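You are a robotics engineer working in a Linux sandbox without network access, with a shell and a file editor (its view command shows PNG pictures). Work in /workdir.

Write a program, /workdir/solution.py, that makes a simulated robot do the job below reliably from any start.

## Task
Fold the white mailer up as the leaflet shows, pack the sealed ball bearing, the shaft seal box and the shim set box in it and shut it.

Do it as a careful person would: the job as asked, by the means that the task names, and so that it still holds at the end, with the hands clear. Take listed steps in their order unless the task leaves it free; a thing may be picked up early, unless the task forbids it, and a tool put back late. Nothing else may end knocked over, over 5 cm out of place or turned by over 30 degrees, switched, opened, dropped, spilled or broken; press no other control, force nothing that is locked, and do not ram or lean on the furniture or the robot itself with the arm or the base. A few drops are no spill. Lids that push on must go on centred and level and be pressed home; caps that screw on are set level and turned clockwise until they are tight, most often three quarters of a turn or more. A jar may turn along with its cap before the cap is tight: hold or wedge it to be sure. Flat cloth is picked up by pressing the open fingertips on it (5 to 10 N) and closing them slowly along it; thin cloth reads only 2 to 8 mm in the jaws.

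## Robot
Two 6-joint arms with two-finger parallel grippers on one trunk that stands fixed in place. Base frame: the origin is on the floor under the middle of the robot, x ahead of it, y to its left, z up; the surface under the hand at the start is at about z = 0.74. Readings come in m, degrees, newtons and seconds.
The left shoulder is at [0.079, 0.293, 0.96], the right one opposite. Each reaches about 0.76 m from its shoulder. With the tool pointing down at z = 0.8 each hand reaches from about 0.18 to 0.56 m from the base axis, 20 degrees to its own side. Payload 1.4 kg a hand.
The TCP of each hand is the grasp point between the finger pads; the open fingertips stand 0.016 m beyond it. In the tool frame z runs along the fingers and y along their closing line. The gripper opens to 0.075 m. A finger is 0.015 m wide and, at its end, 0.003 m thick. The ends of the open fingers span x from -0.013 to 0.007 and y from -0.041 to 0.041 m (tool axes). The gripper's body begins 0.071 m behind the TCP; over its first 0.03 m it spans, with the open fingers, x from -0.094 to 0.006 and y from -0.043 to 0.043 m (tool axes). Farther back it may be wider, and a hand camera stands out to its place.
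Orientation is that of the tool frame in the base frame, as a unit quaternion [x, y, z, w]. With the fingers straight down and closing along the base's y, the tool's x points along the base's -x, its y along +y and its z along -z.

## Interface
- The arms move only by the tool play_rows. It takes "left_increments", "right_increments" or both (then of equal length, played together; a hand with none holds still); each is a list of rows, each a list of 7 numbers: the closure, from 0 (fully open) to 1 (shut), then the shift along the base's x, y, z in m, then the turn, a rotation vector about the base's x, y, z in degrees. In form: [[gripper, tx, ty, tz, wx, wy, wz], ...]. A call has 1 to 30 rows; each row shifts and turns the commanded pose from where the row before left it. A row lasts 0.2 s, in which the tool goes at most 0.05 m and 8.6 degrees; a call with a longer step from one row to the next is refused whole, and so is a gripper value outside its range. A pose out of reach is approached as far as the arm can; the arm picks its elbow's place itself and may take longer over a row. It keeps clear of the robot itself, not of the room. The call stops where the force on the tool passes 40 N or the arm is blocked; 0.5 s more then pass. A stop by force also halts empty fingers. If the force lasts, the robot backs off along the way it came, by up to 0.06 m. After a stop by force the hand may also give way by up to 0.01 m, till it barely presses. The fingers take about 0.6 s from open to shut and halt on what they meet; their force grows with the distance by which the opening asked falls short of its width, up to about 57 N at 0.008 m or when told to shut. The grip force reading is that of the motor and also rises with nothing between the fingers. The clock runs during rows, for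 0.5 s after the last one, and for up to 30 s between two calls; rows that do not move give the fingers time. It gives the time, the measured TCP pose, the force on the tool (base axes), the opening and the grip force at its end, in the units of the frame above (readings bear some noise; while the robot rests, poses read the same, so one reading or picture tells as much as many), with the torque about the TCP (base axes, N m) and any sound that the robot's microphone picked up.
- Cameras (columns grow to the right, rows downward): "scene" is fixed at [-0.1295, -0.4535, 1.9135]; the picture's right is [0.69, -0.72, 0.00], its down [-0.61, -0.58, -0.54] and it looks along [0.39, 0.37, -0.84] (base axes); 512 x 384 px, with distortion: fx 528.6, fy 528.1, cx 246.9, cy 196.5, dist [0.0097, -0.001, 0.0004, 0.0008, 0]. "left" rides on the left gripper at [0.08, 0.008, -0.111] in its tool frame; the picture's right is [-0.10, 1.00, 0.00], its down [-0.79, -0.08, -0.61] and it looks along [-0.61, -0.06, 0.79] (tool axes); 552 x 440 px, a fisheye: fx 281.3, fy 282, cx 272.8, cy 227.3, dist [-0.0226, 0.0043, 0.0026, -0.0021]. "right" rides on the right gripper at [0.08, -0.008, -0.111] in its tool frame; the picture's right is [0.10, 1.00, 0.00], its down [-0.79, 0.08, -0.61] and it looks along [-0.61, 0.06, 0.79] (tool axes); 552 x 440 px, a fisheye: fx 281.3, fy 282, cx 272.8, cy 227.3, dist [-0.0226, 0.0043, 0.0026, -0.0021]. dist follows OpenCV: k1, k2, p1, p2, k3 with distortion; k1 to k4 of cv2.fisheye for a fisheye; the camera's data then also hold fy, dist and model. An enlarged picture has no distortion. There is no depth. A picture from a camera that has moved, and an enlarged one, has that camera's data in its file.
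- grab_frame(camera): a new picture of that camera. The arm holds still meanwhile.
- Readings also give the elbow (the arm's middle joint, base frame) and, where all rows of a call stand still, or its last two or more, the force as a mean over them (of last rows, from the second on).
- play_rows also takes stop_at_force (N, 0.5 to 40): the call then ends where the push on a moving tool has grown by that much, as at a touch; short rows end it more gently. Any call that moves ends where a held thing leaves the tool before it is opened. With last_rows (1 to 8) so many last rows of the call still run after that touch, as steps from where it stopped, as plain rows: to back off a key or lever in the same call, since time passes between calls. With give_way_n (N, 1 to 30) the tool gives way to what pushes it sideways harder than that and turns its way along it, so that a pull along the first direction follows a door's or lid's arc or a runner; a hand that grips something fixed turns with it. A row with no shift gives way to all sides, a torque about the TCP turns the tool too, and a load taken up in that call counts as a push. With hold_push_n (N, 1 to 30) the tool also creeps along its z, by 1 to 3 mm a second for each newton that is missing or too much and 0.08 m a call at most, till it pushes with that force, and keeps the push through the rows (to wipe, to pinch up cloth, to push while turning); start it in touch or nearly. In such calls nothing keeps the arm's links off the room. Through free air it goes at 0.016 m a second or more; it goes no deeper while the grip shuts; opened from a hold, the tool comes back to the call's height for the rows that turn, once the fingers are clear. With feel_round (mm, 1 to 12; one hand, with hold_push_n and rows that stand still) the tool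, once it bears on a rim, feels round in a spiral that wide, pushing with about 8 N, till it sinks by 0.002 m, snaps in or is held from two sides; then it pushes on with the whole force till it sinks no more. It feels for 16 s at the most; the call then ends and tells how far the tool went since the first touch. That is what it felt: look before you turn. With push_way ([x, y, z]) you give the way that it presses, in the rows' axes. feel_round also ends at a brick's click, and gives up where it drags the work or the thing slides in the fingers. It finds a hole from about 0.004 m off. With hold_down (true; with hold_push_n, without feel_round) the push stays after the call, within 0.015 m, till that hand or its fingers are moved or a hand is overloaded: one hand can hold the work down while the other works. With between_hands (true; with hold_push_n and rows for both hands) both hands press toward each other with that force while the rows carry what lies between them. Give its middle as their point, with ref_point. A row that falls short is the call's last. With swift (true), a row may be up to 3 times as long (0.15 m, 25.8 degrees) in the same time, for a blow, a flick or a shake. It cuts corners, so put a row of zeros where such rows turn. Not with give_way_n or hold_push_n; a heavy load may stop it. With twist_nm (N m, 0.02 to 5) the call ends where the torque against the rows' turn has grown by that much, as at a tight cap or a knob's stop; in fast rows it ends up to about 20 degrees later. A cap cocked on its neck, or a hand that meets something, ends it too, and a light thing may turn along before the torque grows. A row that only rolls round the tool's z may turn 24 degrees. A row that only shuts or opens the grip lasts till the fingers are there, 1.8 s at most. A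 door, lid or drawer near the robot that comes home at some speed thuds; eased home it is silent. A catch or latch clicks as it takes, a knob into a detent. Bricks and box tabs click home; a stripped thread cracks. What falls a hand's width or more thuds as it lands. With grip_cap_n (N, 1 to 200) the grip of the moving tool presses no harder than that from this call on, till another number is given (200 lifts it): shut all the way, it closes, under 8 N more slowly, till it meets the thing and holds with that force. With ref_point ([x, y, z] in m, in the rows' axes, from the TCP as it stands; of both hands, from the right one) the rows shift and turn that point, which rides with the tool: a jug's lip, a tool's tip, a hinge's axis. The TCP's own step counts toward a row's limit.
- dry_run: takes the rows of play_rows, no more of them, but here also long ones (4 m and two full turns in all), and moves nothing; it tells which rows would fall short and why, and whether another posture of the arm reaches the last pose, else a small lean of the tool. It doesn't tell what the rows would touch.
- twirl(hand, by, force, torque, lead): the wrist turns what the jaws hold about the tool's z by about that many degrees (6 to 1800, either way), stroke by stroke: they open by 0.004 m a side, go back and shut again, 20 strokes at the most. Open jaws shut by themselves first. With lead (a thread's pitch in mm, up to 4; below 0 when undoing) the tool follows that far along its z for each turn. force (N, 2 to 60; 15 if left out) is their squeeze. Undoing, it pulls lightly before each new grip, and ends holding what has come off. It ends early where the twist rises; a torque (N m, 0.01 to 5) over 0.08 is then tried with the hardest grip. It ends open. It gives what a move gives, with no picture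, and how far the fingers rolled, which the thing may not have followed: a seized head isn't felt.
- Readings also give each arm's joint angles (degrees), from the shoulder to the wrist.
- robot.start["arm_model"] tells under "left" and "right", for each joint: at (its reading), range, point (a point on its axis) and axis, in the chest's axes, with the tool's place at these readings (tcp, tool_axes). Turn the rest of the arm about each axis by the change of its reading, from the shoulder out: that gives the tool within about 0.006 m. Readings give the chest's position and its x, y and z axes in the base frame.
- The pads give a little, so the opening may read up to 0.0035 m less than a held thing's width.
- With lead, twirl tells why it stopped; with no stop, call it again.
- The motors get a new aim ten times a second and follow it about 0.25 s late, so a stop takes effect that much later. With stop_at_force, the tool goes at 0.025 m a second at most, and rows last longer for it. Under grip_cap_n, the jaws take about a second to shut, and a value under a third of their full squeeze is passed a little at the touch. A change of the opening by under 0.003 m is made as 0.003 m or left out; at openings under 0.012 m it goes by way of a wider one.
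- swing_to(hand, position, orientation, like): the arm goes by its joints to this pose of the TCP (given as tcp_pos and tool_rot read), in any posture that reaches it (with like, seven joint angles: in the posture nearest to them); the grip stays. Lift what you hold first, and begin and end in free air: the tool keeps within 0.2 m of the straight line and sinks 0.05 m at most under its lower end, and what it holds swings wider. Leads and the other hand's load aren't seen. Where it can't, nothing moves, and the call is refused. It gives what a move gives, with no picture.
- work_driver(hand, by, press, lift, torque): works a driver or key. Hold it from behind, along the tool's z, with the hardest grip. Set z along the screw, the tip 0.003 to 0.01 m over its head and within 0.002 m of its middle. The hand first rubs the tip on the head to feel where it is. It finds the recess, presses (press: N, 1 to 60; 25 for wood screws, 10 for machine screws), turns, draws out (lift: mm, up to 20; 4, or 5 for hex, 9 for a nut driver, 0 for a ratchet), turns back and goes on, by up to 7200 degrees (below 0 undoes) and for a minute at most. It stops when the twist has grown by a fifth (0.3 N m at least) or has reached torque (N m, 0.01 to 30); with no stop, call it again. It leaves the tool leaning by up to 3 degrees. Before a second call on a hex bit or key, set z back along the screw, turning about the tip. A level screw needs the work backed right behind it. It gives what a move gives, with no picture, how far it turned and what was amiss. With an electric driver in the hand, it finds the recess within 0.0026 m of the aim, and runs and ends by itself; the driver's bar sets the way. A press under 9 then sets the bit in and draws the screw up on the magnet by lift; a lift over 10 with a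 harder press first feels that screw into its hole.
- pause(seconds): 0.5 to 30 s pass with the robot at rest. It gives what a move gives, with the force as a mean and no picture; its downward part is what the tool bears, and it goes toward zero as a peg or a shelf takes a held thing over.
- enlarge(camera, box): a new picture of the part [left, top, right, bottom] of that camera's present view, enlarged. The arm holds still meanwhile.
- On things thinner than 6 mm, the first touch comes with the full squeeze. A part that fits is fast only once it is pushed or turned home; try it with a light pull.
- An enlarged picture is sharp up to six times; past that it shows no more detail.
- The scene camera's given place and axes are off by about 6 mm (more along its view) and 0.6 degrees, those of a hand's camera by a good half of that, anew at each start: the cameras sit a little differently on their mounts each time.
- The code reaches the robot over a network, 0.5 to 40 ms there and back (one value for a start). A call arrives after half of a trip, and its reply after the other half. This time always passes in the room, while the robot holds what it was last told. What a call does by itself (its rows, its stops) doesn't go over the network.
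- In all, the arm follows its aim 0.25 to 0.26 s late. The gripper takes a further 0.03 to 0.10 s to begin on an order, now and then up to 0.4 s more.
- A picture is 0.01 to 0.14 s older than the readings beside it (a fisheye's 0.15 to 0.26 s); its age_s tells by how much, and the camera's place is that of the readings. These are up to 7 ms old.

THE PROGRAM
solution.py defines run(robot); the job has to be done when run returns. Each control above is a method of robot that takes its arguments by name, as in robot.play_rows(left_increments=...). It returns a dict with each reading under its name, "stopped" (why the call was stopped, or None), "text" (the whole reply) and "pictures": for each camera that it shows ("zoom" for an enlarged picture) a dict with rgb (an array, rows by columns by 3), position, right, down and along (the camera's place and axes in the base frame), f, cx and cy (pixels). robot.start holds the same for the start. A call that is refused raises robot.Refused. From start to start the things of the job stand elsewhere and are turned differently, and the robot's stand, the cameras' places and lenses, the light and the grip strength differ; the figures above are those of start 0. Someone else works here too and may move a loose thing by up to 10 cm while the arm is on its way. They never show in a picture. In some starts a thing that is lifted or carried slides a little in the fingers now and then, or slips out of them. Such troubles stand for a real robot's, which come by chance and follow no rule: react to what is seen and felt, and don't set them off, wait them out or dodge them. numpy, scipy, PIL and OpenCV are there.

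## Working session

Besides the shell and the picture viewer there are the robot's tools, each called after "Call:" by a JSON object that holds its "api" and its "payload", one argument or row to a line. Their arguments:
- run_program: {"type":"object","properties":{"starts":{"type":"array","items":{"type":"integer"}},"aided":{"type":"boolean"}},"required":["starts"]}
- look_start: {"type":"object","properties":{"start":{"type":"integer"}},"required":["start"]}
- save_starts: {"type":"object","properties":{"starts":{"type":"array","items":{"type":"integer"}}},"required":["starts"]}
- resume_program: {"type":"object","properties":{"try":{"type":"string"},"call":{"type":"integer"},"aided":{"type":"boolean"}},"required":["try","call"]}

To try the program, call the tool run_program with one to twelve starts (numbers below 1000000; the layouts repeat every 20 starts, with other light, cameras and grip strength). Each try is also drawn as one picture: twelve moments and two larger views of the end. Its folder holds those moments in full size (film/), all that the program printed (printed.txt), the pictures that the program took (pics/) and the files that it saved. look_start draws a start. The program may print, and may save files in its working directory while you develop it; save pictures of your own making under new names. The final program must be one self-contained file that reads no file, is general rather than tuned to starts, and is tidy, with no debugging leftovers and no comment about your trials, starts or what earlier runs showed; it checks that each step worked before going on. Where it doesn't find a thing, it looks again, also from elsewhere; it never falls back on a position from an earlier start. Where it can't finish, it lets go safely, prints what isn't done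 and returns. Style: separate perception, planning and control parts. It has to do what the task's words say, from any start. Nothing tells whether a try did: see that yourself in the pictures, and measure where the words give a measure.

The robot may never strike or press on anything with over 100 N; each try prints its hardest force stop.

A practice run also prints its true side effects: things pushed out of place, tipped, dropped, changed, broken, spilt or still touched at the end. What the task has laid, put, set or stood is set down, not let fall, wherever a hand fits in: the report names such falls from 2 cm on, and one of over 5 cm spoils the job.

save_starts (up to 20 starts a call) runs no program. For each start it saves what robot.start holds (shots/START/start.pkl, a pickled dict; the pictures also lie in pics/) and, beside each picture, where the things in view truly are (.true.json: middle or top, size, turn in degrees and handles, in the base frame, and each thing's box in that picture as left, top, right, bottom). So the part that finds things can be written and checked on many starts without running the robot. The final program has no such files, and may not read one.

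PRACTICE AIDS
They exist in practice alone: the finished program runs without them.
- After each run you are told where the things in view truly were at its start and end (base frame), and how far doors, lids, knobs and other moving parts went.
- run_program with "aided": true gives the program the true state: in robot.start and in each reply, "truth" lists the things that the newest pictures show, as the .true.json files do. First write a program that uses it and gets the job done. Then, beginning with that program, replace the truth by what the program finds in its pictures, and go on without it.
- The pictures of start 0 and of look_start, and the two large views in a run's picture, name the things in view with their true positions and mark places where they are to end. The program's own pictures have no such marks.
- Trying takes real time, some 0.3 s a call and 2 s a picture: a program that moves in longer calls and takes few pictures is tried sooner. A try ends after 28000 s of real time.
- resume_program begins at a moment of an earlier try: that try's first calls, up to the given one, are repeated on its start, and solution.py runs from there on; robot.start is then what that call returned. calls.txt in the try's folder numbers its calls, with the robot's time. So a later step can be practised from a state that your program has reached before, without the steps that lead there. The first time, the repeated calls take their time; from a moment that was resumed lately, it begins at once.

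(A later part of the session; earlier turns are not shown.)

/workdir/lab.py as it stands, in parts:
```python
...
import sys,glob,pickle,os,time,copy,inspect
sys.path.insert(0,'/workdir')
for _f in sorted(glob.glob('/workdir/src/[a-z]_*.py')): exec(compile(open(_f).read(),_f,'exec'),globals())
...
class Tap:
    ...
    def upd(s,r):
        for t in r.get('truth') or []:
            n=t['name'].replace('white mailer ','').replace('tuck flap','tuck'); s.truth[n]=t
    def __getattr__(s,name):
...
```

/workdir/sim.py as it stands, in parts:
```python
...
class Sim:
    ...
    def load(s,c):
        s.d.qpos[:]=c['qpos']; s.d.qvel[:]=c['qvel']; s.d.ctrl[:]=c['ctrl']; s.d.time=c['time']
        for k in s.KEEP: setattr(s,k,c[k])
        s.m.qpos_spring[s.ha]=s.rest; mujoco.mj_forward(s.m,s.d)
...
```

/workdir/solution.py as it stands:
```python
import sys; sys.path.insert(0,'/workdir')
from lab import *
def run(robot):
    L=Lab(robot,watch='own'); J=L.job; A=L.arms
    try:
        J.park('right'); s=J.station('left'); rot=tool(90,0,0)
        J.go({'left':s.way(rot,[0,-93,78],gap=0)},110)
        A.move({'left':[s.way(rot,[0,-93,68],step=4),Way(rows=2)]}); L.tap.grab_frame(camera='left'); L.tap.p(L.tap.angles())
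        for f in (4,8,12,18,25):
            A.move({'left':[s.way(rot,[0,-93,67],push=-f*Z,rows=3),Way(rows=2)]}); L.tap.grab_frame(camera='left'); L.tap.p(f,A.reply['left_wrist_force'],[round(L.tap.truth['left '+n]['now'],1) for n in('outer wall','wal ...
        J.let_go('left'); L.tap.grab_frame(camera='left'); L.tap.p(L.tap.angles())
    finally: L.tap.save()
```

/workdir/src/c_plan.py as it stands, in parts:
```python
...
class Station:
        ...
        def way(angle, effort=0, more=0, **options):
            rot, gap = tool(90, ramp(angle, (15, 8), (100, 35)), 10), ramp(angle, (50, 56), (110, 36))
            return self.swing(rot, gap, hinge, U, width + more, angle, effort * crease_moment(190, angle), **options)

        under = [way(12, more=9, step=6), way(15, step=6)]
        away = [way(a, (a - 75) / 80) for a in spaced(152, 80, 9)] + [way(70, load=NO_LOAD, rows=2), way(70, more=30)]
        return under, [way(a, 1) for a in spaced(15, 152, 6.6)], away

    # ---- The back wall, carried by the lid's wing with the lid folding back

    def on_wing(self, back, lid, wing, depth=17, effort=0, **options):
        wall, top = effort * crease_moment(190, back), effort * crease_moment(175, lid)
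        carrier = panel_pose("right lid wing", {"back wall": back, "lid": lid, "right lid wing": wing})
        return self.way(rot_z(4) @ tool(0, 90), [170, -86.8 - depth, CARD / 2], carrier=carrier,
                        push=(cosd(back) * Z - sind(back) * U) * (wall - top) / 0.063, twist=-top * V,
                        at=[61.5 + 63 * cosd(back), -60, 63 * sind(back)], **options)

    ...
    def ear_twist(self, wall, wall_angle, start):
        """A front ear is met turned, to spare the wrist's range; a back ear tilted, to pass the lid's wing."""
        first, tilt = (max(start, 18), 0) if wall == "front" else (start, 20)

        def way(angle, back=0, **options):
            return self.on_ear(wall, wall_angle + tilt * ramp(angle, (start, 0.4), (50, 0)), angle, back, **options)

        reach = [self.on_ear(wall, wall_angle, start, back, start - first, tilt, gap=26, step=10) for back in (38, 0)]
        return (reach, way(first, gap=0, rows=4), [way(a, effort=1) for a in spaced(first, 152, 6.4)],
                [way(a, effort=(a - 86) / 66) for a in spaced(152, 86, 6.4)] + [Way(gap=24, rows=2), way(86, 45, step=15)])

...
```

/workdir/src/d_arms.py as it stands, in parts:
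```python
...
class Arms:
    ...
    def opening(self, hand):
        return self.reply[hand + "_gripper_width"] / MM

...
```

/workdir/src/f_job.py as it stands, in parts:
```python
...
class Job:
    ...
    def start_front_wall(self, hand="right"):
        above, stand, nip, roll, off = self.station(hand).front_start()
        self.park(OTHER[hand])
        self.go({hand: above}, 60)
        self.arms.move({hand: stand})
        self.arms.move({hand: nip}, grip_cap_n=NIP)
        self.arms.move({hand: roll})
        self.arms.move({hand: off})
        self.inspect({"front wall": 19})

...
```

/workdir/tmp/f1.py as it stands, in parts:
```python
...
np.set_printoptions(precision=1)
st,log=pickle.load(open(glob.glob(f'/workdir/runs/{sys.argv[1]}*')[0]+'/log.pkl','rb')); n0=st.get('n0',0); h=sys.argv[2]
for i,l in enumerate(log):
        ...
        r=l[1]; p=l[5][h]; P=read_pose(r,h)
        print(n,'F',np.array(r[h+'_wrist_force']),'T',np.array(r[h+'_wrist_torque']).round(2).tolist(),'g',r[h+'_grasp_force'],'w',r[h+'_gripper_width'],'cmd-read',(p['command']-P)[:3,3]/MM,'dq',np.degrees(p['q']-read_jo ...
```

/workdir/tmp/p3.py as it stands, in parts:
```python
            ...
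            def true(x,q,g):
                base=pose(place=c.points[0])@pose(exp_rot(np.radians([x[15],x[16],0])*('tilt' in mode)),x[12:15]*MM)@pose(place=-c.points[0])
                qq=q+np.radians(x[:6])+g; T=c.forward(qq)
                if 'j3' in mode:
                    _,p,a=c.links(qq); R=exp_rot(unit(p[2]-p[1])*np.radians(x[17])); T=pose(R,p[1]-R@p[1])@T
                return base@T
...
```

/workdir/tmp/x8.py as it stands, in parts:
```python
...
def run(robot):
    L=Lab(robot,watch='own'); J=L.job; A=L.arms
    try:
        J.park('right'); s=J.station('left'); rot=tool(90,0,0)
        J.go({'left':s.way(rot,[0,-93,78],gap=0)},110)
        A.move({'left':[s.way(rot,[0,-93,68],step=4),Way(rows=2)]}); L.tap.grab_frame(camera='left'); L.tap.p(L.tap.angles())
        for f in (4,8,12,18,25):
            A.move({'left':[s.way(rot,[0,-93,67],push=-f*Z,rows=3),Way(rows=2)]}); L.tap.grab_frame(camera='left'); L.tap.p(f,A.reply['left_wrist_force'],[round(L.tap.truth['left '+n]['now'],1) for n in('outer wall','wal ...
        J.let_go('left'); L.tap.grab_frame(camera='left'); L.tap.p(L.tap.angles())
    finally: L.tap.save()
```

```bash
cd /workdir && cat > tmp/f2.py <<'EOF'
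import sys; sys.path.insert(0,'/workdir')
from lab import *
st,log=pickle.load(open(glob.glob(f'/workdir/runs/{sys.argv[1]}*')[0]+'/log.pkl','rb')); n0=st.get('n0',0); h=sys.argv[2]
for i,l in enumerate(log):
    n=n0+i+1
    if l[0]=='pic' and int(sys.argv[3])<=n<=int(sys.argv[4]) and l[3]:
        T={t['name'].replace('white mailer ',''):t for t in l[3]}; a=[T.get(f'{h} {k}',{}).get('now',np.nan) for k in('outer wall','wall top','inner wall','front ear','back ear')]+[T.get(k,{}).get('now',np.nan) for k in('front wall','back wall')]
        print(n,a,'total %.1f'%sum(a[:3]),'w',l[4][h+'_gripper_width'],'g',l[4][h+'_grasp_force'],'F',l[4][h+'_wrist_force'])
EOF
python3 tmp/f2.py 039 left 220 250; echo; python3 tmp/f2.py 041 left 222 241; python3 - <<'EOF'
import json,glob
d=json.load(open(glob.glob('/workdir/shots/11/**/*left*.true.json',recursive=True)[0])); d=d if isinstance(d,list) else d.get('things',d)
for t in d:
    if 'left' in t['name'] or t['name'].endswith('mailer'): print({k:v for k,v in t.items() if k!='box'})
EOF
```

```text
220 [88.3, 91.9, 47.3, 89.3, 89.4, 84.6, nan] total 227.5 w 0.0383 g 0.7 F [-1.3, 1.1, 3.6]
222 [89.0, 90.6, 70.9, 89.4, 89.5, 84.9, nan] total 250.5 w 0.0242 g 1.0 F [-0.5, 0.5, 2.2]
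224 [89.5, 71.5, 102.7, 89.5, 89.5, 84.8, nan] total 263.7 w 0.0123 g 38.3 F [-1.9, -0.9, 0.7]
226 [89.7, 69.8, 107.1, 89.5, 89.6, 84.8, nan] total 266.6 w 0.0108 g 55.1 F [-1.0, -0.4, 0.4]
228 [89.8, 69.6, 109.0, 89.6, 89.6, nan, nan] total 268.4 w 0.0304 g 0.0 F [-0.7, -1.4, -1.7]
230 [89.8, 69.6, 109.0, 89.6, 89.6, nan, nan] total 268.4 w 0.075 g 0.1 F [-1.0, -0.6, -1.0]
231 [89.8, 69.6, 109.0, 89.6, 89.6, nan, nan] total 268.4 w 0.075 g 0.1 F [-1.0, -0.6, -1.0]
238 [89.8, 69.4, 109.0, 89.6, 89.6, 84.7, 88.0] total 268.2 w 0.0 g 40.6 F [-0.2, 2.8, 21.8]
240 [89.8, 69.4, 109.0, 89.6, 89.6, 84.7, 88.0] total 268.2 w 0.0 g 40.7 F [0.3, 2.5, 22.5]
242 [89.8, 69.4, 109.0, 89.6, 89.6, 84.7, 88.0] total 268.2 w 0.0 g 40.6 F [1.5, 3.0, 23.5]
244 [89.8, 69.4, 109.0, 89.6, 89.6, 84.7, 87.9] total 268.2 w 0.0 g 40.6 F [1.4, 2.2, 22.0]
247 [89.8, 69.4, 108.9, 89.6, 89.6, 84.7, 87.7] total 268.1 w 0.0 g 41.1 F [0.0, 2.2, 21.7]
249 [89.8, 69.4, 108.9, 89.6, 89.6, 84.7, 87.6] total 268.1 w 0.0 g 40.8 F [-0.3, 2.3, 21.7]

222 [88.3, 93.3, 44.2, 89.5, 89.4, 84.8, nan] total 225.8 w 0.0444 g 1.2 F [-1.7, 0.5, 3.6]
224 [88.8, 94.5, 57.7, 89.9, 89.5, 85.1, nan] total 241.0 w 0.0359 g 0.5 F [-1.7, 0.0, 2.2]
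226 [89.9, 69.4, 108.8, 89.6, 89.6, 84.5, nan] total 268.1 w 0.0108 g 4.1 F [-0.3, 2.0, 0.6]
228 [90.0, 69.6, 110.5, 89.6, 89.6, 84.5, nan] total 270.1 w 0.0086 g 37.5 F [-2.4, 0.3, -0.2]
230 [90.0, 69.6, 110.5, 89.6, 89.6, 84.5, nan] total 270.1 w 0.0086 g 37.4 F [-1.7, 0.6, -0.3]
232 [90.0, 69.7, 110.4, 89.6, 89.6, 84.5, nan] total 270.1 w 0.0086 g 37.2 F [2.6, -1.8, 14.6]
234 [89.7, 69.6, 107.0, 89.5, 89.6, 84.5, nan] total 266.3 w 0.0295 g 0.0 F [-0.4, 1.3, -0.1]
236 [89.7, 69.6, 107.0, 89.5, 89.6, 84.5, nan] total 266.3 w 0.0295 g 0.0 F [0.2, 0.6, -1.7]
239 [89.7, 69.6, 107.0, 89.5, 89.6, nan, nan] total 266.3 w 0.075 g 0.1 F [-0.3, -0.1, -0.1]
240 [89.7, 69.6, 107.0, 89.5, 89.6, nan, nan] total 266.3 w 0.075 g 0.1 F [-0.3, -0.1, -0.1]
{'name': 'white mailer', 'centre': [0.331, -0.001, 0.741], 'size': [0.196, 0.123, 0.003], 'yaw': -90.0, 'tilt': 0, 'foot_top_z': [0.74, 0.743]}
{'name': 'white mailer left front ear', 'centre': [0.24, 0.122, 0.741], 'handles': [[0.244, 0.144, 0.741]], 'moves': 'turns', 'axis': [1.0, 0.0, 0.0], 'pivot': [0.238, 0.094, 0.741], 'now': -0.0, 'shut_open': [90.0, 0.0]}
{'name': 'white mailer left outer wall', 'centre': [0.331, 0.129, 0.741], 'moves': 'turns', 'axis': [1.0, 0.0, 0.0], 'pivot': [0.331, 0.097, 0.741], 'now': 0.0, 'shut_open': [90.0, 0.0]}
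{'name': 'white mailer left wall top', 'centre': [0.331, 0.164, 0.741], 'moves': 'turns', 'axis': [1.0, 0.0, 0.0], 'pivot': [0.331, 0.16, 0.741], 'now': 0.0, 'shut_open': [90.0, 0.0]}
{'name': 'white mailer left inner wall', 'centre': [0.332, 0.198, 0.741], 'handles': [[0.332, 0.221, 0.741]], 'moves': 'turns', 'axis': [1.0, 0.0, 0.0], 'pivot': [0.331, 0.167, 0.741], 'now': 0.0, 'shut_open': [90.0, 0.0]}
```

```bash
cd /workdir && ls && wc -l src/*.py exp.py lab.py sim.py
```

```text
__pycache__
ck
dev.py
exp.py
lab.py
model.py
pics
pics.py
runs
shots
show.py
sim.py
solution.py
src
start0
tmp
  254 src/a_geometry.py
  278 src/b_sight.py
  227 src/c_plan.py
  203 src/d_arms.py
   65 src/e_eyes.py
  169 src/f_job.py
   30 exp.py
  108 lab.py
  148 sim.py
 1482 total
```

```bash
cd /workdir && cat src/a_geometry.py src/c_plan.py
```

```text
"""Folds the white mailer, packs the three parts in it and shuts it.

The file has four parts: geometry, perception, planning and control.
Poses are 4 x 4 matrices in metres. Places on the mailer are in millimetres in its own frame:
the origin is under the middle of its floor, u runs toward the lid, v to the left and z up.
"""
import copy
import re
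from collections import namedtuple

import cv2
import numpy as np
from scipy.optimize import least_squares
from scipy.spatial.transform import Rotation

# ======================================================================================
# Geometry
# ======================================================================================

HANDS = ("left", "right")
OTHER = {"left": "right", "right": "left"}
SIGN = {"left": 1, "right": -1}
MM = 1e-3
TABLE = 0.74
TIP = (1, 0, 16)


def unit(v):
    v = np.asarray(v, float)
    return v / np.linalg.norm(v)


def exp_rot(vector):
    return cv2.Rodrigues(np.asarray(vector, float).reshape(3))[0]


def log_rot(rot):
    return Rotation.from_matrix(rot).as_rotvec()


def rot_x(degrees):
    return exp_rot([np.radians(degrees), 0, 0])


def rot_y(degrees):
    return exp_rot([0, np.radians(degrees), 0])


def rot_z(degrees):
    return exp_rot([0, 0, np.radians(degrees)])


def sind(degrees):
    return np.sin(np.radians(degrees))


def cosd(degrees):
    return np.cos(np.radians(degrees))


def pose(rot=np.eye(3), place=(0, 0, 0)):
    out = np.eye(4)
    out[:3, :3], out[:3, 3] = rot, place
    return out


def inverse(p):
    return pose(p[:3, :3].T, -p[:3, :3].T @ p[:3, 3])


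def apply(p, points):
    return np.asarray(points, float) @ p[:3, :3].T + p[:3, 3]


def blend(a, b, t):
    rot = exp_rot(t * log_rot(b[:3, :3] @ a[:3, :3].T)) @ a[:3, :3]
    return pose(rot, a[:3, 3] * (1 - t) + b[:3, 3] * t)


def apart(a, b):
    """The distance (m) and the angle (degrees) between two poses."""
    return np.linalg.norm(b[:3, 3] - a[:3, 3]), np.degrees(np.linalg.norm(log_rot(b[:3, :3] @ a[:3, :3].T)))


def nearest_rotation(matrix):
    u, _, vt = np.linalg.svd(matrix)
    return u @ vt


def heading(p):
    return np.degrees(np.arctan2(p[1, 0], p[0, 0]))


def spaced(start, end, step):
    """Evenly spaced values after start, up to and with end."""
    return np.linspace(start, end, max(1, int(np.ceil(abs(end - start) / step))) + 1)[1:]


# ---- The arms

JOINTS = [0, 1, 3, 4, 5, 6]
STIFFNESS = np.array([75, 75, 75, 10, 10, 10.0])
FRICTION = np.radians([0.42, 0.6, 0.75, 0.95, 1.05, 0.75])
GEAR_FRICTION = np.radians([0.06, 0.1, 0.06, 0.2, 0.2, 0.2])
DROOP = np.radians([0, 0.026, 0.025, 0, 0, 0])
FLEX = np.radians([0.03, 0.03, 0.08, 1.0, 1.0, 0.8])
STRAIGHT_ELBOW = np.radians(25)


class Chain:
    """The kinematics of one arm."""

    def __init__(self, model, chest):
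        self.home = np.radians(np.array(model["at"])[JOINTS])
        self.limits = np.radians(np.array(model["range"])[JOINTS])
        self.limits[2, 0] = max(self.limits[2, 0], STRAIGHT_ELBOW)
        self.points = np.array(model["point"])[JOINTS] + chest
        self.axes = np.array([unit(model["axis"][j]) for j in JOINTS])
        self.tool = pose(nearest_rotation(np.array(model["tool_axes"]).T), np.array(model["tcp"]) + chest)

    def links(self, q):
        """The tool's pose, and a point on each joint's axis with that axis."""
        rot, shift = np.eye(3), np.zeros(3)
        points, axes = np.empty((6, 3)), np.empty((6, 3))
        for j in range(6):
            points[j], axes[j] = rot @ self.points[j] + shift, rot @ self.axes[j]
            rot = rot @ exp_rot(self.axes[j] * (q[j] - self.home[j]))
            shift = points[j] - rot @ self.points[j]
        return pose(rot, shift) @ self.tool, points, axes

    def forward(self, q):
        return self.links(q)[0]

    def jacobian(self, q):
        tool, points, axes = self.links(q)
        return tool, np.vstack([np.cross(axes, tool[:3, 3] - points).T, axes.T])

    def solve(self, goal, q):
        """The joint angles near q that come closest to the goal, and how far they miss it."""
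        weight = np.array([1, 1, 1, 0.2, 0.2, 0.2])
        low, high = self.limits[:, 0] + 0.04, self.limits[:, 1] - 0.04
        for _ in range(40):
            tool, jac = self.jacobian(q)
            miss = np.r_[goal[:3, 3] - tool[:3, 3], log_rot(goal[:3, :3] @ tool[:3, :3].T)] * weight
            if np.linalg.norm(miss) < 3e-5:
                break
            jac = jac * weight[:, None]
            step = np.linalg.solve(jac.T @ jac + 1e-5 * np.eye(6), jac.T @ miss)
            held = ((q <= low) & (step < 0)) | ((q >= high) & (step > 0))
            if held.any():
                jac = jac * ~held
                step = np.linalg.solve(jac.T @ jac + 1e-5 * np.eye(6), jac.T @ miss)
            q = np.clip(q + step * min(1, 0.4 / max(1e-9, abs(step).max())), low, high)
        return q, np.linalg.norm(miss)

    def torques(self, q, load):
        """The torques on the joints from the arm's weight, and those with which the tool exerts a load."""
        tool, points, axes = self.links(q)
        centres = np.array([points[0], (points[1] + points[2]) / 2, (points[2] + points[3]) / 2,
                            points[3], points[4], apply(tool, [-0.04, 0, -0.1])])
        masses = np.array([0, 1.5, 1.0, 0.45, 0.4, 0.7])
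        outer = np.cumsum(masses[::-1])[::-1]
        lever = np.cumsum((centres * masses[:, None])[::-1], 0)[::-1] - outer[:, None] * points
        weight = 9.81 * (lever[:, 0] * axes[:, 1] - lever[:, 1] * axes[:, 0])
        return weight, np.cross(axes, tool[:3, 3] - points) @ load[:3] + axes @ load[3:]

    def sag(self, q, load=np.zeros(6)):
        """How far each joint bends beyond its reading."""
        weight, work = self.torques(q, load)
        return FLEX * (weight - work)


class Errors:
    """How an arm truly differs from its readings: at its joints, its foot, its tool and its camera (degrees, mm)."""

    DOUBT = np.array([0.7, 0.7, 0.7, 2.5, 2.5, 2.5] + [10, 10, 5, 0.3, 1] + [1, 1, 2] + [2.5] * 3 + [0.35] * 3)

    def __init__(self, chain, x=0 * DOUBT):
        self.chain = chain
        self.joints = np.radians(x[:6])
        self.foot = pose(exp_rot(np.radians([*x[9:11], 0])), chain.points[0] + x[6:9] * MM) @ pose(place=-chain.points[0])
        self.tool = pose(place=x[11:14] * MM)
        self.camera = pose(exp_rot(np.radians(x[17:])), x[14:17] * MM)

    def true_pose(self, q, sag):
        return self.foot @ self.chain.forward(q + self.joints + sag) @ self.tool

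    def joints_for(self, goal, near, sag):
        q, miss = self.chain.solve(inverse(self.foot) @ goal @ inverse(self.tool), near + self.joints + sag)
        return q - self.joints - sag, miss


def read_pose(reply, hand):
    return pose(Rotation.from_quat(reply[hand + "_tool_rot"]).as_matrix(), reply[hand + "_tcp_pos"])


def read_joints(reply, hand):
    return np.radians(np.array(reply[hand + "_joint angles"])[JOINTS])


# ---- The mailer: its panels as they lie in the flat blank (mm)

CARD = 2.6
Panel = namedtuple("Panel", "parent hinge axis outline")


def mirrored(outline):
    return [(u, -v) for u, v in outline][::-1]


def make_panels():
    ear = [(64.6, 94.8), (122, 94.8), (120.1, 127.5), (106, 152.3), (69, 152.3), (64.6, 148.2)]
    wing = [(127.2, 86.8), (237.4, 86.8), (218.3, 140.7), (176.6, 140.7), (161.8, 132), (150.8, 124.2),
            (139.6, 114.2), (132.6, 105.2), (128.4, 96.2)]
    front = [(-61.5, 95), (-124.2, 95), (-124.2, 11.5), (-119, 10.2), (-115, 6.4), (-113.3, 0.5)]
    tuck = [(300.6, 60.6), (298.8, 69.2), (293.8, 76.6), (286.6, 81.2), (278.4, 82.7), (244, 82.7)]
    panels = {
        "floor": Panel(None, None, None, [(-61.5, -98.3), (61.5, -98.3), (61.5, 98.3), (-61.5, 98.3)]),
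        "front wall": Panel("floor", (-61.5, 0), (0, 1), front + mirrored(front)),
        "back wall": Panel("floor", (61.5, 0), (0, -1), [(61.5, -95), (124.8, -95), (124.8, 95), (61.5, 95)]),
        "lid": Panel("back wall", (124.8, 0), (0, -1), [(124.8, -87.3), (244, -87.3), (244, 87.3), (124.8, 87.3)]),
        "tuck": Panel("lid", (244, 0), (0, -1), tuck + mirrored(tuck)),
    }
    for side, sign in SIGN.items():
        for name, parent, hinge, outline in (
                ("front ear", "front wall", 94.8, [(-u, v) for u, v in ear][::-1]),
                ("back ear", "back wall", 94.8, ear),
                ("outer wall", "floor", 98.3,
                 [(-61.5, 98.3), (61.5, 98.3), (62.8, 104.5), (62.8, 161.4), (-62.8, 161.4), (-62.8, 104.5)]),
                ("wall top", side + " outer wall", 161.4, [(-58.6, 161.4), (58.6, 161.4), (58.5, 168), (-58.5, 168)]),
                ("inner wall", side + " wall top", 168, [(-58.5, 168), (58.5, 168), (55.8, 228.9), (-55.8, 228.9)]),
                ("lid wing", "lid", 86.8, wing)):
            panels[side + " " + name] = Panel(parent, (0, sign * hinge), (sign, 0),
                                              outline if sign > 0 else mirrored(outline))
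    return panels


PANELS = make_panels()


def hinge_pose(name, angle):
    panel = PANELS[name]
    if panel.parent is None:
        return np.eye(4)
    rot = exp_rot(np.radians(angle) * np.array([*panel.axis, 0.0]))
    hinge = np.array([*panel.hinge, CARD / 2]) * MM
    return pose(rot, hinge - rot @ hinge)


def panel_pose(name, angles):
    """Takes points of the flat blank to where a panel carries them at these fold angles."""
    if name is None:
        return np.eye(4)
    return panel_pose(PANELS[name].parent, angles) @ hinge_pose(name, angles.get(name, 0))
# ======================================================================================
# Planning
# ======================================================================================

OPEN = 75.0
DOWN = np.diag([-1.0, 1.0, -1.0])
MIRROR = np.diag([1.0, -1.0, 1.0, 1.0])
CORNER = (7, 0, 16)
U, V, Z = np.eye(3)

# One leg of a path: the pose, jaw opening (mm) and load (N, N m) to end with (None: as they are),
# the longest step (mm), the least number of rows, and whether to go by the joints.
Way = namedtuple("Way", "pose gap load step rows free", defaults=(None, None, None, 25, 1, False))
NO_LOAD = np.zeros(6)


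def tool(yaw=0, out=0, lean=0):
    """The right hand pointing down, turned by yaw, with its wrist out to its side and leaning toward the robot."""
    return rot_y(-lean) @ rot_x(out) @ rot_z(yaw) @ DOWN


def spot(panel, angles, u, v, z=CARD / 2):
    """Where a point of the flat blank is at these fold angles (mm)."""
    return apply(panel_pose(panel, angles), np.array([u, v, z]) * MM) / MM


def crease_moment(length, angle):
    """What it takes to bend a crease of that length (mm) by an angle from its rest, in N m."""
    return 1.2 * length * MM * np.clip(angle / 7, -1, 1)


def ramp(x, *pairs):
    return np.interp(x, *zip(*pairs))


def behind(rot, gap, inward):
    """The lower corner of the face of the open finger that pushes along inward."""
    return 7, -np.sign(rot[:, 1] @ inward) * gap / 2, 16


class Station:
    """Paths on the mailer. They are written for the right hand and mirrored for the left."""

    def __init__(self, frame, hand):
        self.frame = frame
        self.flip = MIRROR if hand == "left" else np.eye(4)

    def pose(self, rot, place, point=TIP, carrier=np.eye(4)):
        """The pose that has a point of the tool at a place, perhaps on a panel that carries it."""
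        local = pose(rot, (np.array(place, float) - rot @ np.array(point, float)) * MM)
        return self.frame @ self.flip @ carrier @ local @ self.flip

    def way(self, rot, place, point=TIP, carrier=np.eye(4), push=None, at=None, twist=(0, 0, 0), **options):
        """A leg to that pose. The tool pushes (N) at its point, or at another place, and twists (N m)."""
        goal = self.pose(rot, place, point, carrier)
        if push is not None:
            frame = self.frame @ self.flip
            force = frame[:3, :3] @ np.array(push, float)
            where = apply(carrier, np.array(place) * MM) if at is None else np.array(at) * MM
            torque = frame[:3, :3] @ np.array(twist, float) * np.linalg.det(self.flip)
            options["load"] = np.r_[force, np.cross(apply(frame, where) - goal[:3, 3], force) + torque]
        return Way(goal, **options)

    # ---- Holding the card down

    def hold(self, u, v, rot, force, brace=0 * Z):
        """The way above a place, and the ways to press on it, braced against what the other hand will do."""
        place = np.array([u, v, CARD])
        return (self.way(rot, place + 12 * Z, CORNER, gap=0),
                [self.way(rot, place, CORNER, step=5), self.way(rot, place, CORNER, push=-force * Z, rows=3),
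                 self.way(rot, place, CORNER, push=brace - force * Z, rows=2)])

    # ---- Prying a flat panel up by the friction of a fingertip on its edge, then swinging it from behind

    def pry(self, rot, gap, edge, inward, crease, top, squeeze):
        """The way beside the edge, the ways to bear on it, the ways up along edge(angle), and the ways off."""
        point, flat = behind(rot, gap, inward), edge(0) * [1, 1, 0]
        bear = [self.way(rot, flat - 5 * inward - 5 * Z, point, step=4),
                self.way(rot, flat + 12 * inward - 4 * Z, point, rows=4),
                self.way(rot, flat + 14 * inward - Z, point, rows=4),
                self.way(rot, flat - 3 * Z, point, rows=4, push=squeeze * inward),
                self.way(rot, flat + Z, point, rows=4, push=squeeze * inward)]
        rise = []
        for angle in spaced(0, top, top / 10):
            across = unit(edge(angle + 1) - edge(angle))
            lift = crease_moment(crease, angle) * np.radians(1) / (np.linalg.norm(edge(angle + 1) - edge(angle)) * MM)
            rise.append(self.way(rot, edge(angle), point, push=lift * across + squeeze * (across[2] * inward - across @ inward * Z)))
        off = [self.way(rot, edge(0.55 * top), point, push=2 * inward, rows=3),
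               self.way(rot, edge(0.55 * top) - 14 * inward, point, load=NO_LOAD, rows=2)]
        return self.way(rot, flat - 5 * inward + 8 * Z, point, gap=gap), bear, rise, off

    def swing(self, rot, gap, hinge, inward, width, angle, effort=0, **options):
        """A finger behind a panel: the edge lies on the finger's face, from upright on its tip lies on the panel."""
        along, across = sind(angle) * Z - cosd(angle) * inward, cosd(angle) * Z + sind(angle) * inward
        place = np.array([*hinge, CARD / 2]) + width * along - CARD / 2 * across
        place += ramp(angle, (75, 10), (95, 0)) * unit(0.17 * inward - Z) - ramp(angle, (75, 0), (95, 13)) * along
        push = effort / (width * MM) * across + ramp(angle, (40, 2), (75, 0)) * inward
        return self.way(rot, place, behind(rot, gap, inward), gap=gap, **({"push": push} if effort else {}), **options)

    def wing_lift(self):
        rot, hinge, width = tool(0, 10, 20), (190, -86.8), 53.9

        def edge(angle):
            return spot("right lid wing", {"right lid wing": angle}, 190, -86.8 - width, 0)

        def way(angle, effort=0, more=0, **options):
            return self.swing(rot, 56, hinge, V, width + more, angle, effort * crease_moment(110, angle), **options)

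        under = [way(13, more=9, step=6), way(17, step=6)]
        away = [way(75, load=NO_LOAD, rows=2), way(45, step=15), way(35, more=25)]
        return self.pry(rot, 56, edge, V, 110, 42, 6), under, [way(a, 1) for a in spaced(17, 105, 7.5)], away

    def front_start(self, v=-60, press=24):
        """One fingertip stands on the floor behind the crease, the other nips the edge, and the hand rolls over the first."""
        def way(lean, span, z, press=0, effort=0, **options):
            rot, turn = tool(90, 8, lean), effort * crease_moment(190, 3 - lean)
            return self.way(rot, [-54, v, z], behind(rot, span, -U), twist=turn * V,
                            push=turn / 0.063 * (cosd(lean) * Z - sind(lean) * U) - press * Z, **options)

        stand = [way(4, OPEN, CARD, step=4), way(3, OPEN, CARD, press, rows=6)]
        nip = [way(3, 70, CARD, press, gap=0, rows=5), Way(rows=3)]
        roll = [way(lean, 69, CARD, press, 1) for lean in spaced(3, -43, 3.5)]
        off = [way(-22, 69, CARD, 15, rows=6), way(-22, OPEN, CARD, 6, gap=OPEN, rows=3), way(-22, OPEN, 20, load=NO_LOAD)]
        return way(4, OPEN, 12, gap=OPEN), stand, nip, roll, off

    def front_lift(self):
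        hinge, width = (-61.5, -70), 62.7

        def way(angle, effort=0, more=0, **options):
            rot, gap = tool(90, ramp(angle, (15, 8), (100, 35)), 10), ramp(angle, (50, 56), (110, 36))
            return self.swing(rot, gap, hinge, U, width + more, angle, effort * crease_moment(190, angle), **options)

        under = [way(12, more=9, step=6), way(15, step=6)]
        away = [way(a, (a - 75) / 80) for a in spaced(152, 80, 9)] + [way(70, load=NO_LOAD, rows=2), way(70, more=30)]
        return under, [way(a, 1) for a in spaced(15, 152, 6.6)], away

    # ---- The back wall, carried by the lid's wing with the lid folding back

    def on_wing(self, back, lid, wing, depth=17, effort=0, **options):
        wall, top = effort * crease_moment(190, back), effort * crease_moment(175, lid)
        carrier = panel_pose("right lid wing", {"back wall": back, "lid": lid, "right lid wing": wing})
        return self.way(rot_z(4) @ tool(0, 90), [170, -86.8 - depth, CARD / 2], carrier=carrier,
                        push=(cosd(back) * Z - sind(back) * U) * (wall - top) / 0.063, twist=-top * V,
                        at=[61.5 + 63 * cosd(back), -60, 63 * sind(back)], **options)

    def back_fold(self, wing):
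        def lid(back):
            return ramp(back, (40, 0), (75, -32), (152, -108))

        reach = [self.on_wing(0, 0, wing + 8, 85, gap=24), self.on_wing(0, 0, wing + 3, 58), self.on_wing(0, 0, wing, step=8)]
        over = [self.on_wing(b, lid(b), ramp(b, (0, wing), (45, 35)), effort=1, step=15) for b in spaced(0, 152, 5)]
        back = [self.on_wing(152 - 66 * t, -108 + 52 * t, 35, effort=1 - t, step=15) for t in spaced(0, 1, 0.1)]
        away = [Way(load=NO_LOAD, rows=2), Way(gap=34, rows=3), self.on_wing(86, -56, 35, 85, step=15)]
        return reach, over, back, away

    # ---- An ear pinched and twisted, far enough to spring back to a right angle

    def on_ear(self, wall, wall_angle, angle, back=0, turn=0, tilt=0, effort=0, **options):
        sign, ear = -1 if wall == "front" else 1, f"right {wall} ear"
        rot = np.array([[0, 0, -sign], [-sign, 0, 0], [0, 1, 0]]) @ rot_y(0 if wall == "front" else -35)
        return self.way(rot_x(turn) @ rot_y(-tilt) @ rot, [sign * (61.5 + 42), -94.8 - 34, CARD / 2 - tilt / 8],
                        (1, 0, 16 + back), panel_pose(ear, {wall + " wall": wall_angle, ear: angle}),
                        push=0 * Z, twist=-sign * effort * crease_moment(57, angle) * Z, **options)

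    def ear_twist(self, wall, wall_angle, start):
        """A front ear is met turned, to spare the wrist's range; a back ear tilted, to pass the lid's wing."""
        first, tilt = (max(start, 18), 0) if wall == "front" else (start, 20)

        def way(angle, back=0, **options):
            return self.on_ear(wall, wall_angle + tilt * ramp(angle, (start, 0.4), (50, 0)), angle, back, **options)

        reach = [self.on_ear(wall, wall_angle, start, back, start - first, tilt, gap=26, step=10) for back in (38, 0)]
        return (reach, way(first, gap=0, rows=4), [way(a, effort=1) for a in spaced(first, 152, 6.4)],
                [way(a, effort=(a - 86) / 66) for a in spaced(152, 86, 6.4)] + [Way(gap=24, rows=2), way(86, 45, step=15)])

    def steady(self, wall_angle, ear_angle):
        """A back ear pinched and drawn down: it stands the back wall upright against the weight of the lid."""
        reach = [self.on_ear("back", wall_angle, ear_angle, back, gap=26, step=10) for back in (38, 0)]
        draw = [self.on_ear("back", angle, ear_angle) for angle in spaced(wall_angle, 89, 3)]
        return reach, [Way(gap=0, rows=4), *draw, Way(rows=2)], [Way(gap=24, rows=3), self.on_ear("back", 87, ear_angle, 45, step=15)]

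    # ---- A side wall rolled in: one finger turns the inner wall over, the other comes to back the outer wall

    def side_roll(self):
        def bent(outer, turn):
            top = ramp(turn - outer, (0, 0), (100, 80), (160, 90))
            return {"right outer wall": outer, "right wall top": top, "right inner wall": turn - outer - top}

        def edge(turn):
            return spot("right inner wall", bent(0.35 * turn, turn), 0, -228.9, 0)

        def way(turn, **options):
            angles = bent(ramp(turn, (25, 8), (115, 88), (150, 90)), turn)
            depth = ramp(turn, (65, 40), (110, 49), (135, 49), (180, 44), (245, 55), (270, 52))
            tip = spot("right inner wall", angles, -8, -168 - depth, 0)
            if turn < 65:
                tip = spot("right inner wall", angles, -8, -228.9, 0) + 21 * (cosd(65) * V - sind(65) * Z)
            out = ramp(turn, (150, 45), (180, 40), (215, 15), (248, -5), (270, 0))
            span = (tip[1] + 99.6) / cosd(out) + 55 * sind(max(0, -out))
            gap = ramp(turn, (70, 0), (135, 74), (168, 74), (180, min(74, span)))
            across = np.array([0, sind(turn), cosd(turn)])
            push = ramp(turn, (25, 1), (115, 1.3), (135, 3)) * across if turn < 180 else -3 * Z
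            return self.way(tool(0, out, 8), tip, (1, gap / 2, 16), gap=gap, push=push, **options)

        low = tool(0, 45, 8)
        under = [self.way(low, [-8, -250, 24], gap=0), self.way(low, [-8, -236, 9], step=8), self.way(low, [-8, -219, 9], step=8)]
        return (self.pry(tool(0, 10, 8), 56, edge, V, 180, 75, 5), under, [way(t) for t in spaced(20, 167, 7)],
                [way(t) for t in spaced(167, 240, 7)], [way(t) for t in spaced(240, 270, 4)])


def slide(hand, frames, u, v, rot, force):
    """The ways of a fingertip that presses on the blank and takes it through these frames."""
    ways = [Station(frame, hand).hold(u, v, rot, force)[1][1]._replace(rows=1) for frame in frames]
    for before, way in zip(ways, ways[1:]):
        way.load[:3] += 0.55 * force * unit(way.pose[:3, 3] - before.pose[:3, 3] + 1e-6 * Z)
    return ways[1:] + [ways[-1]._replace(rows=3)]


# Where the right hand stands over the mailer to look at it.
VANTAGE = tool(20, 0, 0), (-25, -135, 170)

# Where the right hand stands (turn, place in mm) to see the blank and learn its arm's errors.
SURVEY = [(tool(0, 0, 6), (310, -125, 980)), (tool(10, 10, 25), (480, -130, 880)), (tool(0, 50, 0), (420, -150, 860)),
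          (tool(-45, 5, 0), (370, -130, 850)), (tool(25, 10, 8), (370, -220, 830)), (tool(90, 35, 10), (370, -110, 850)),
          (tool(90, 5, -5), (290, -160, 830)), (tool(30, 0, -10), (340, -130, 880))]
```

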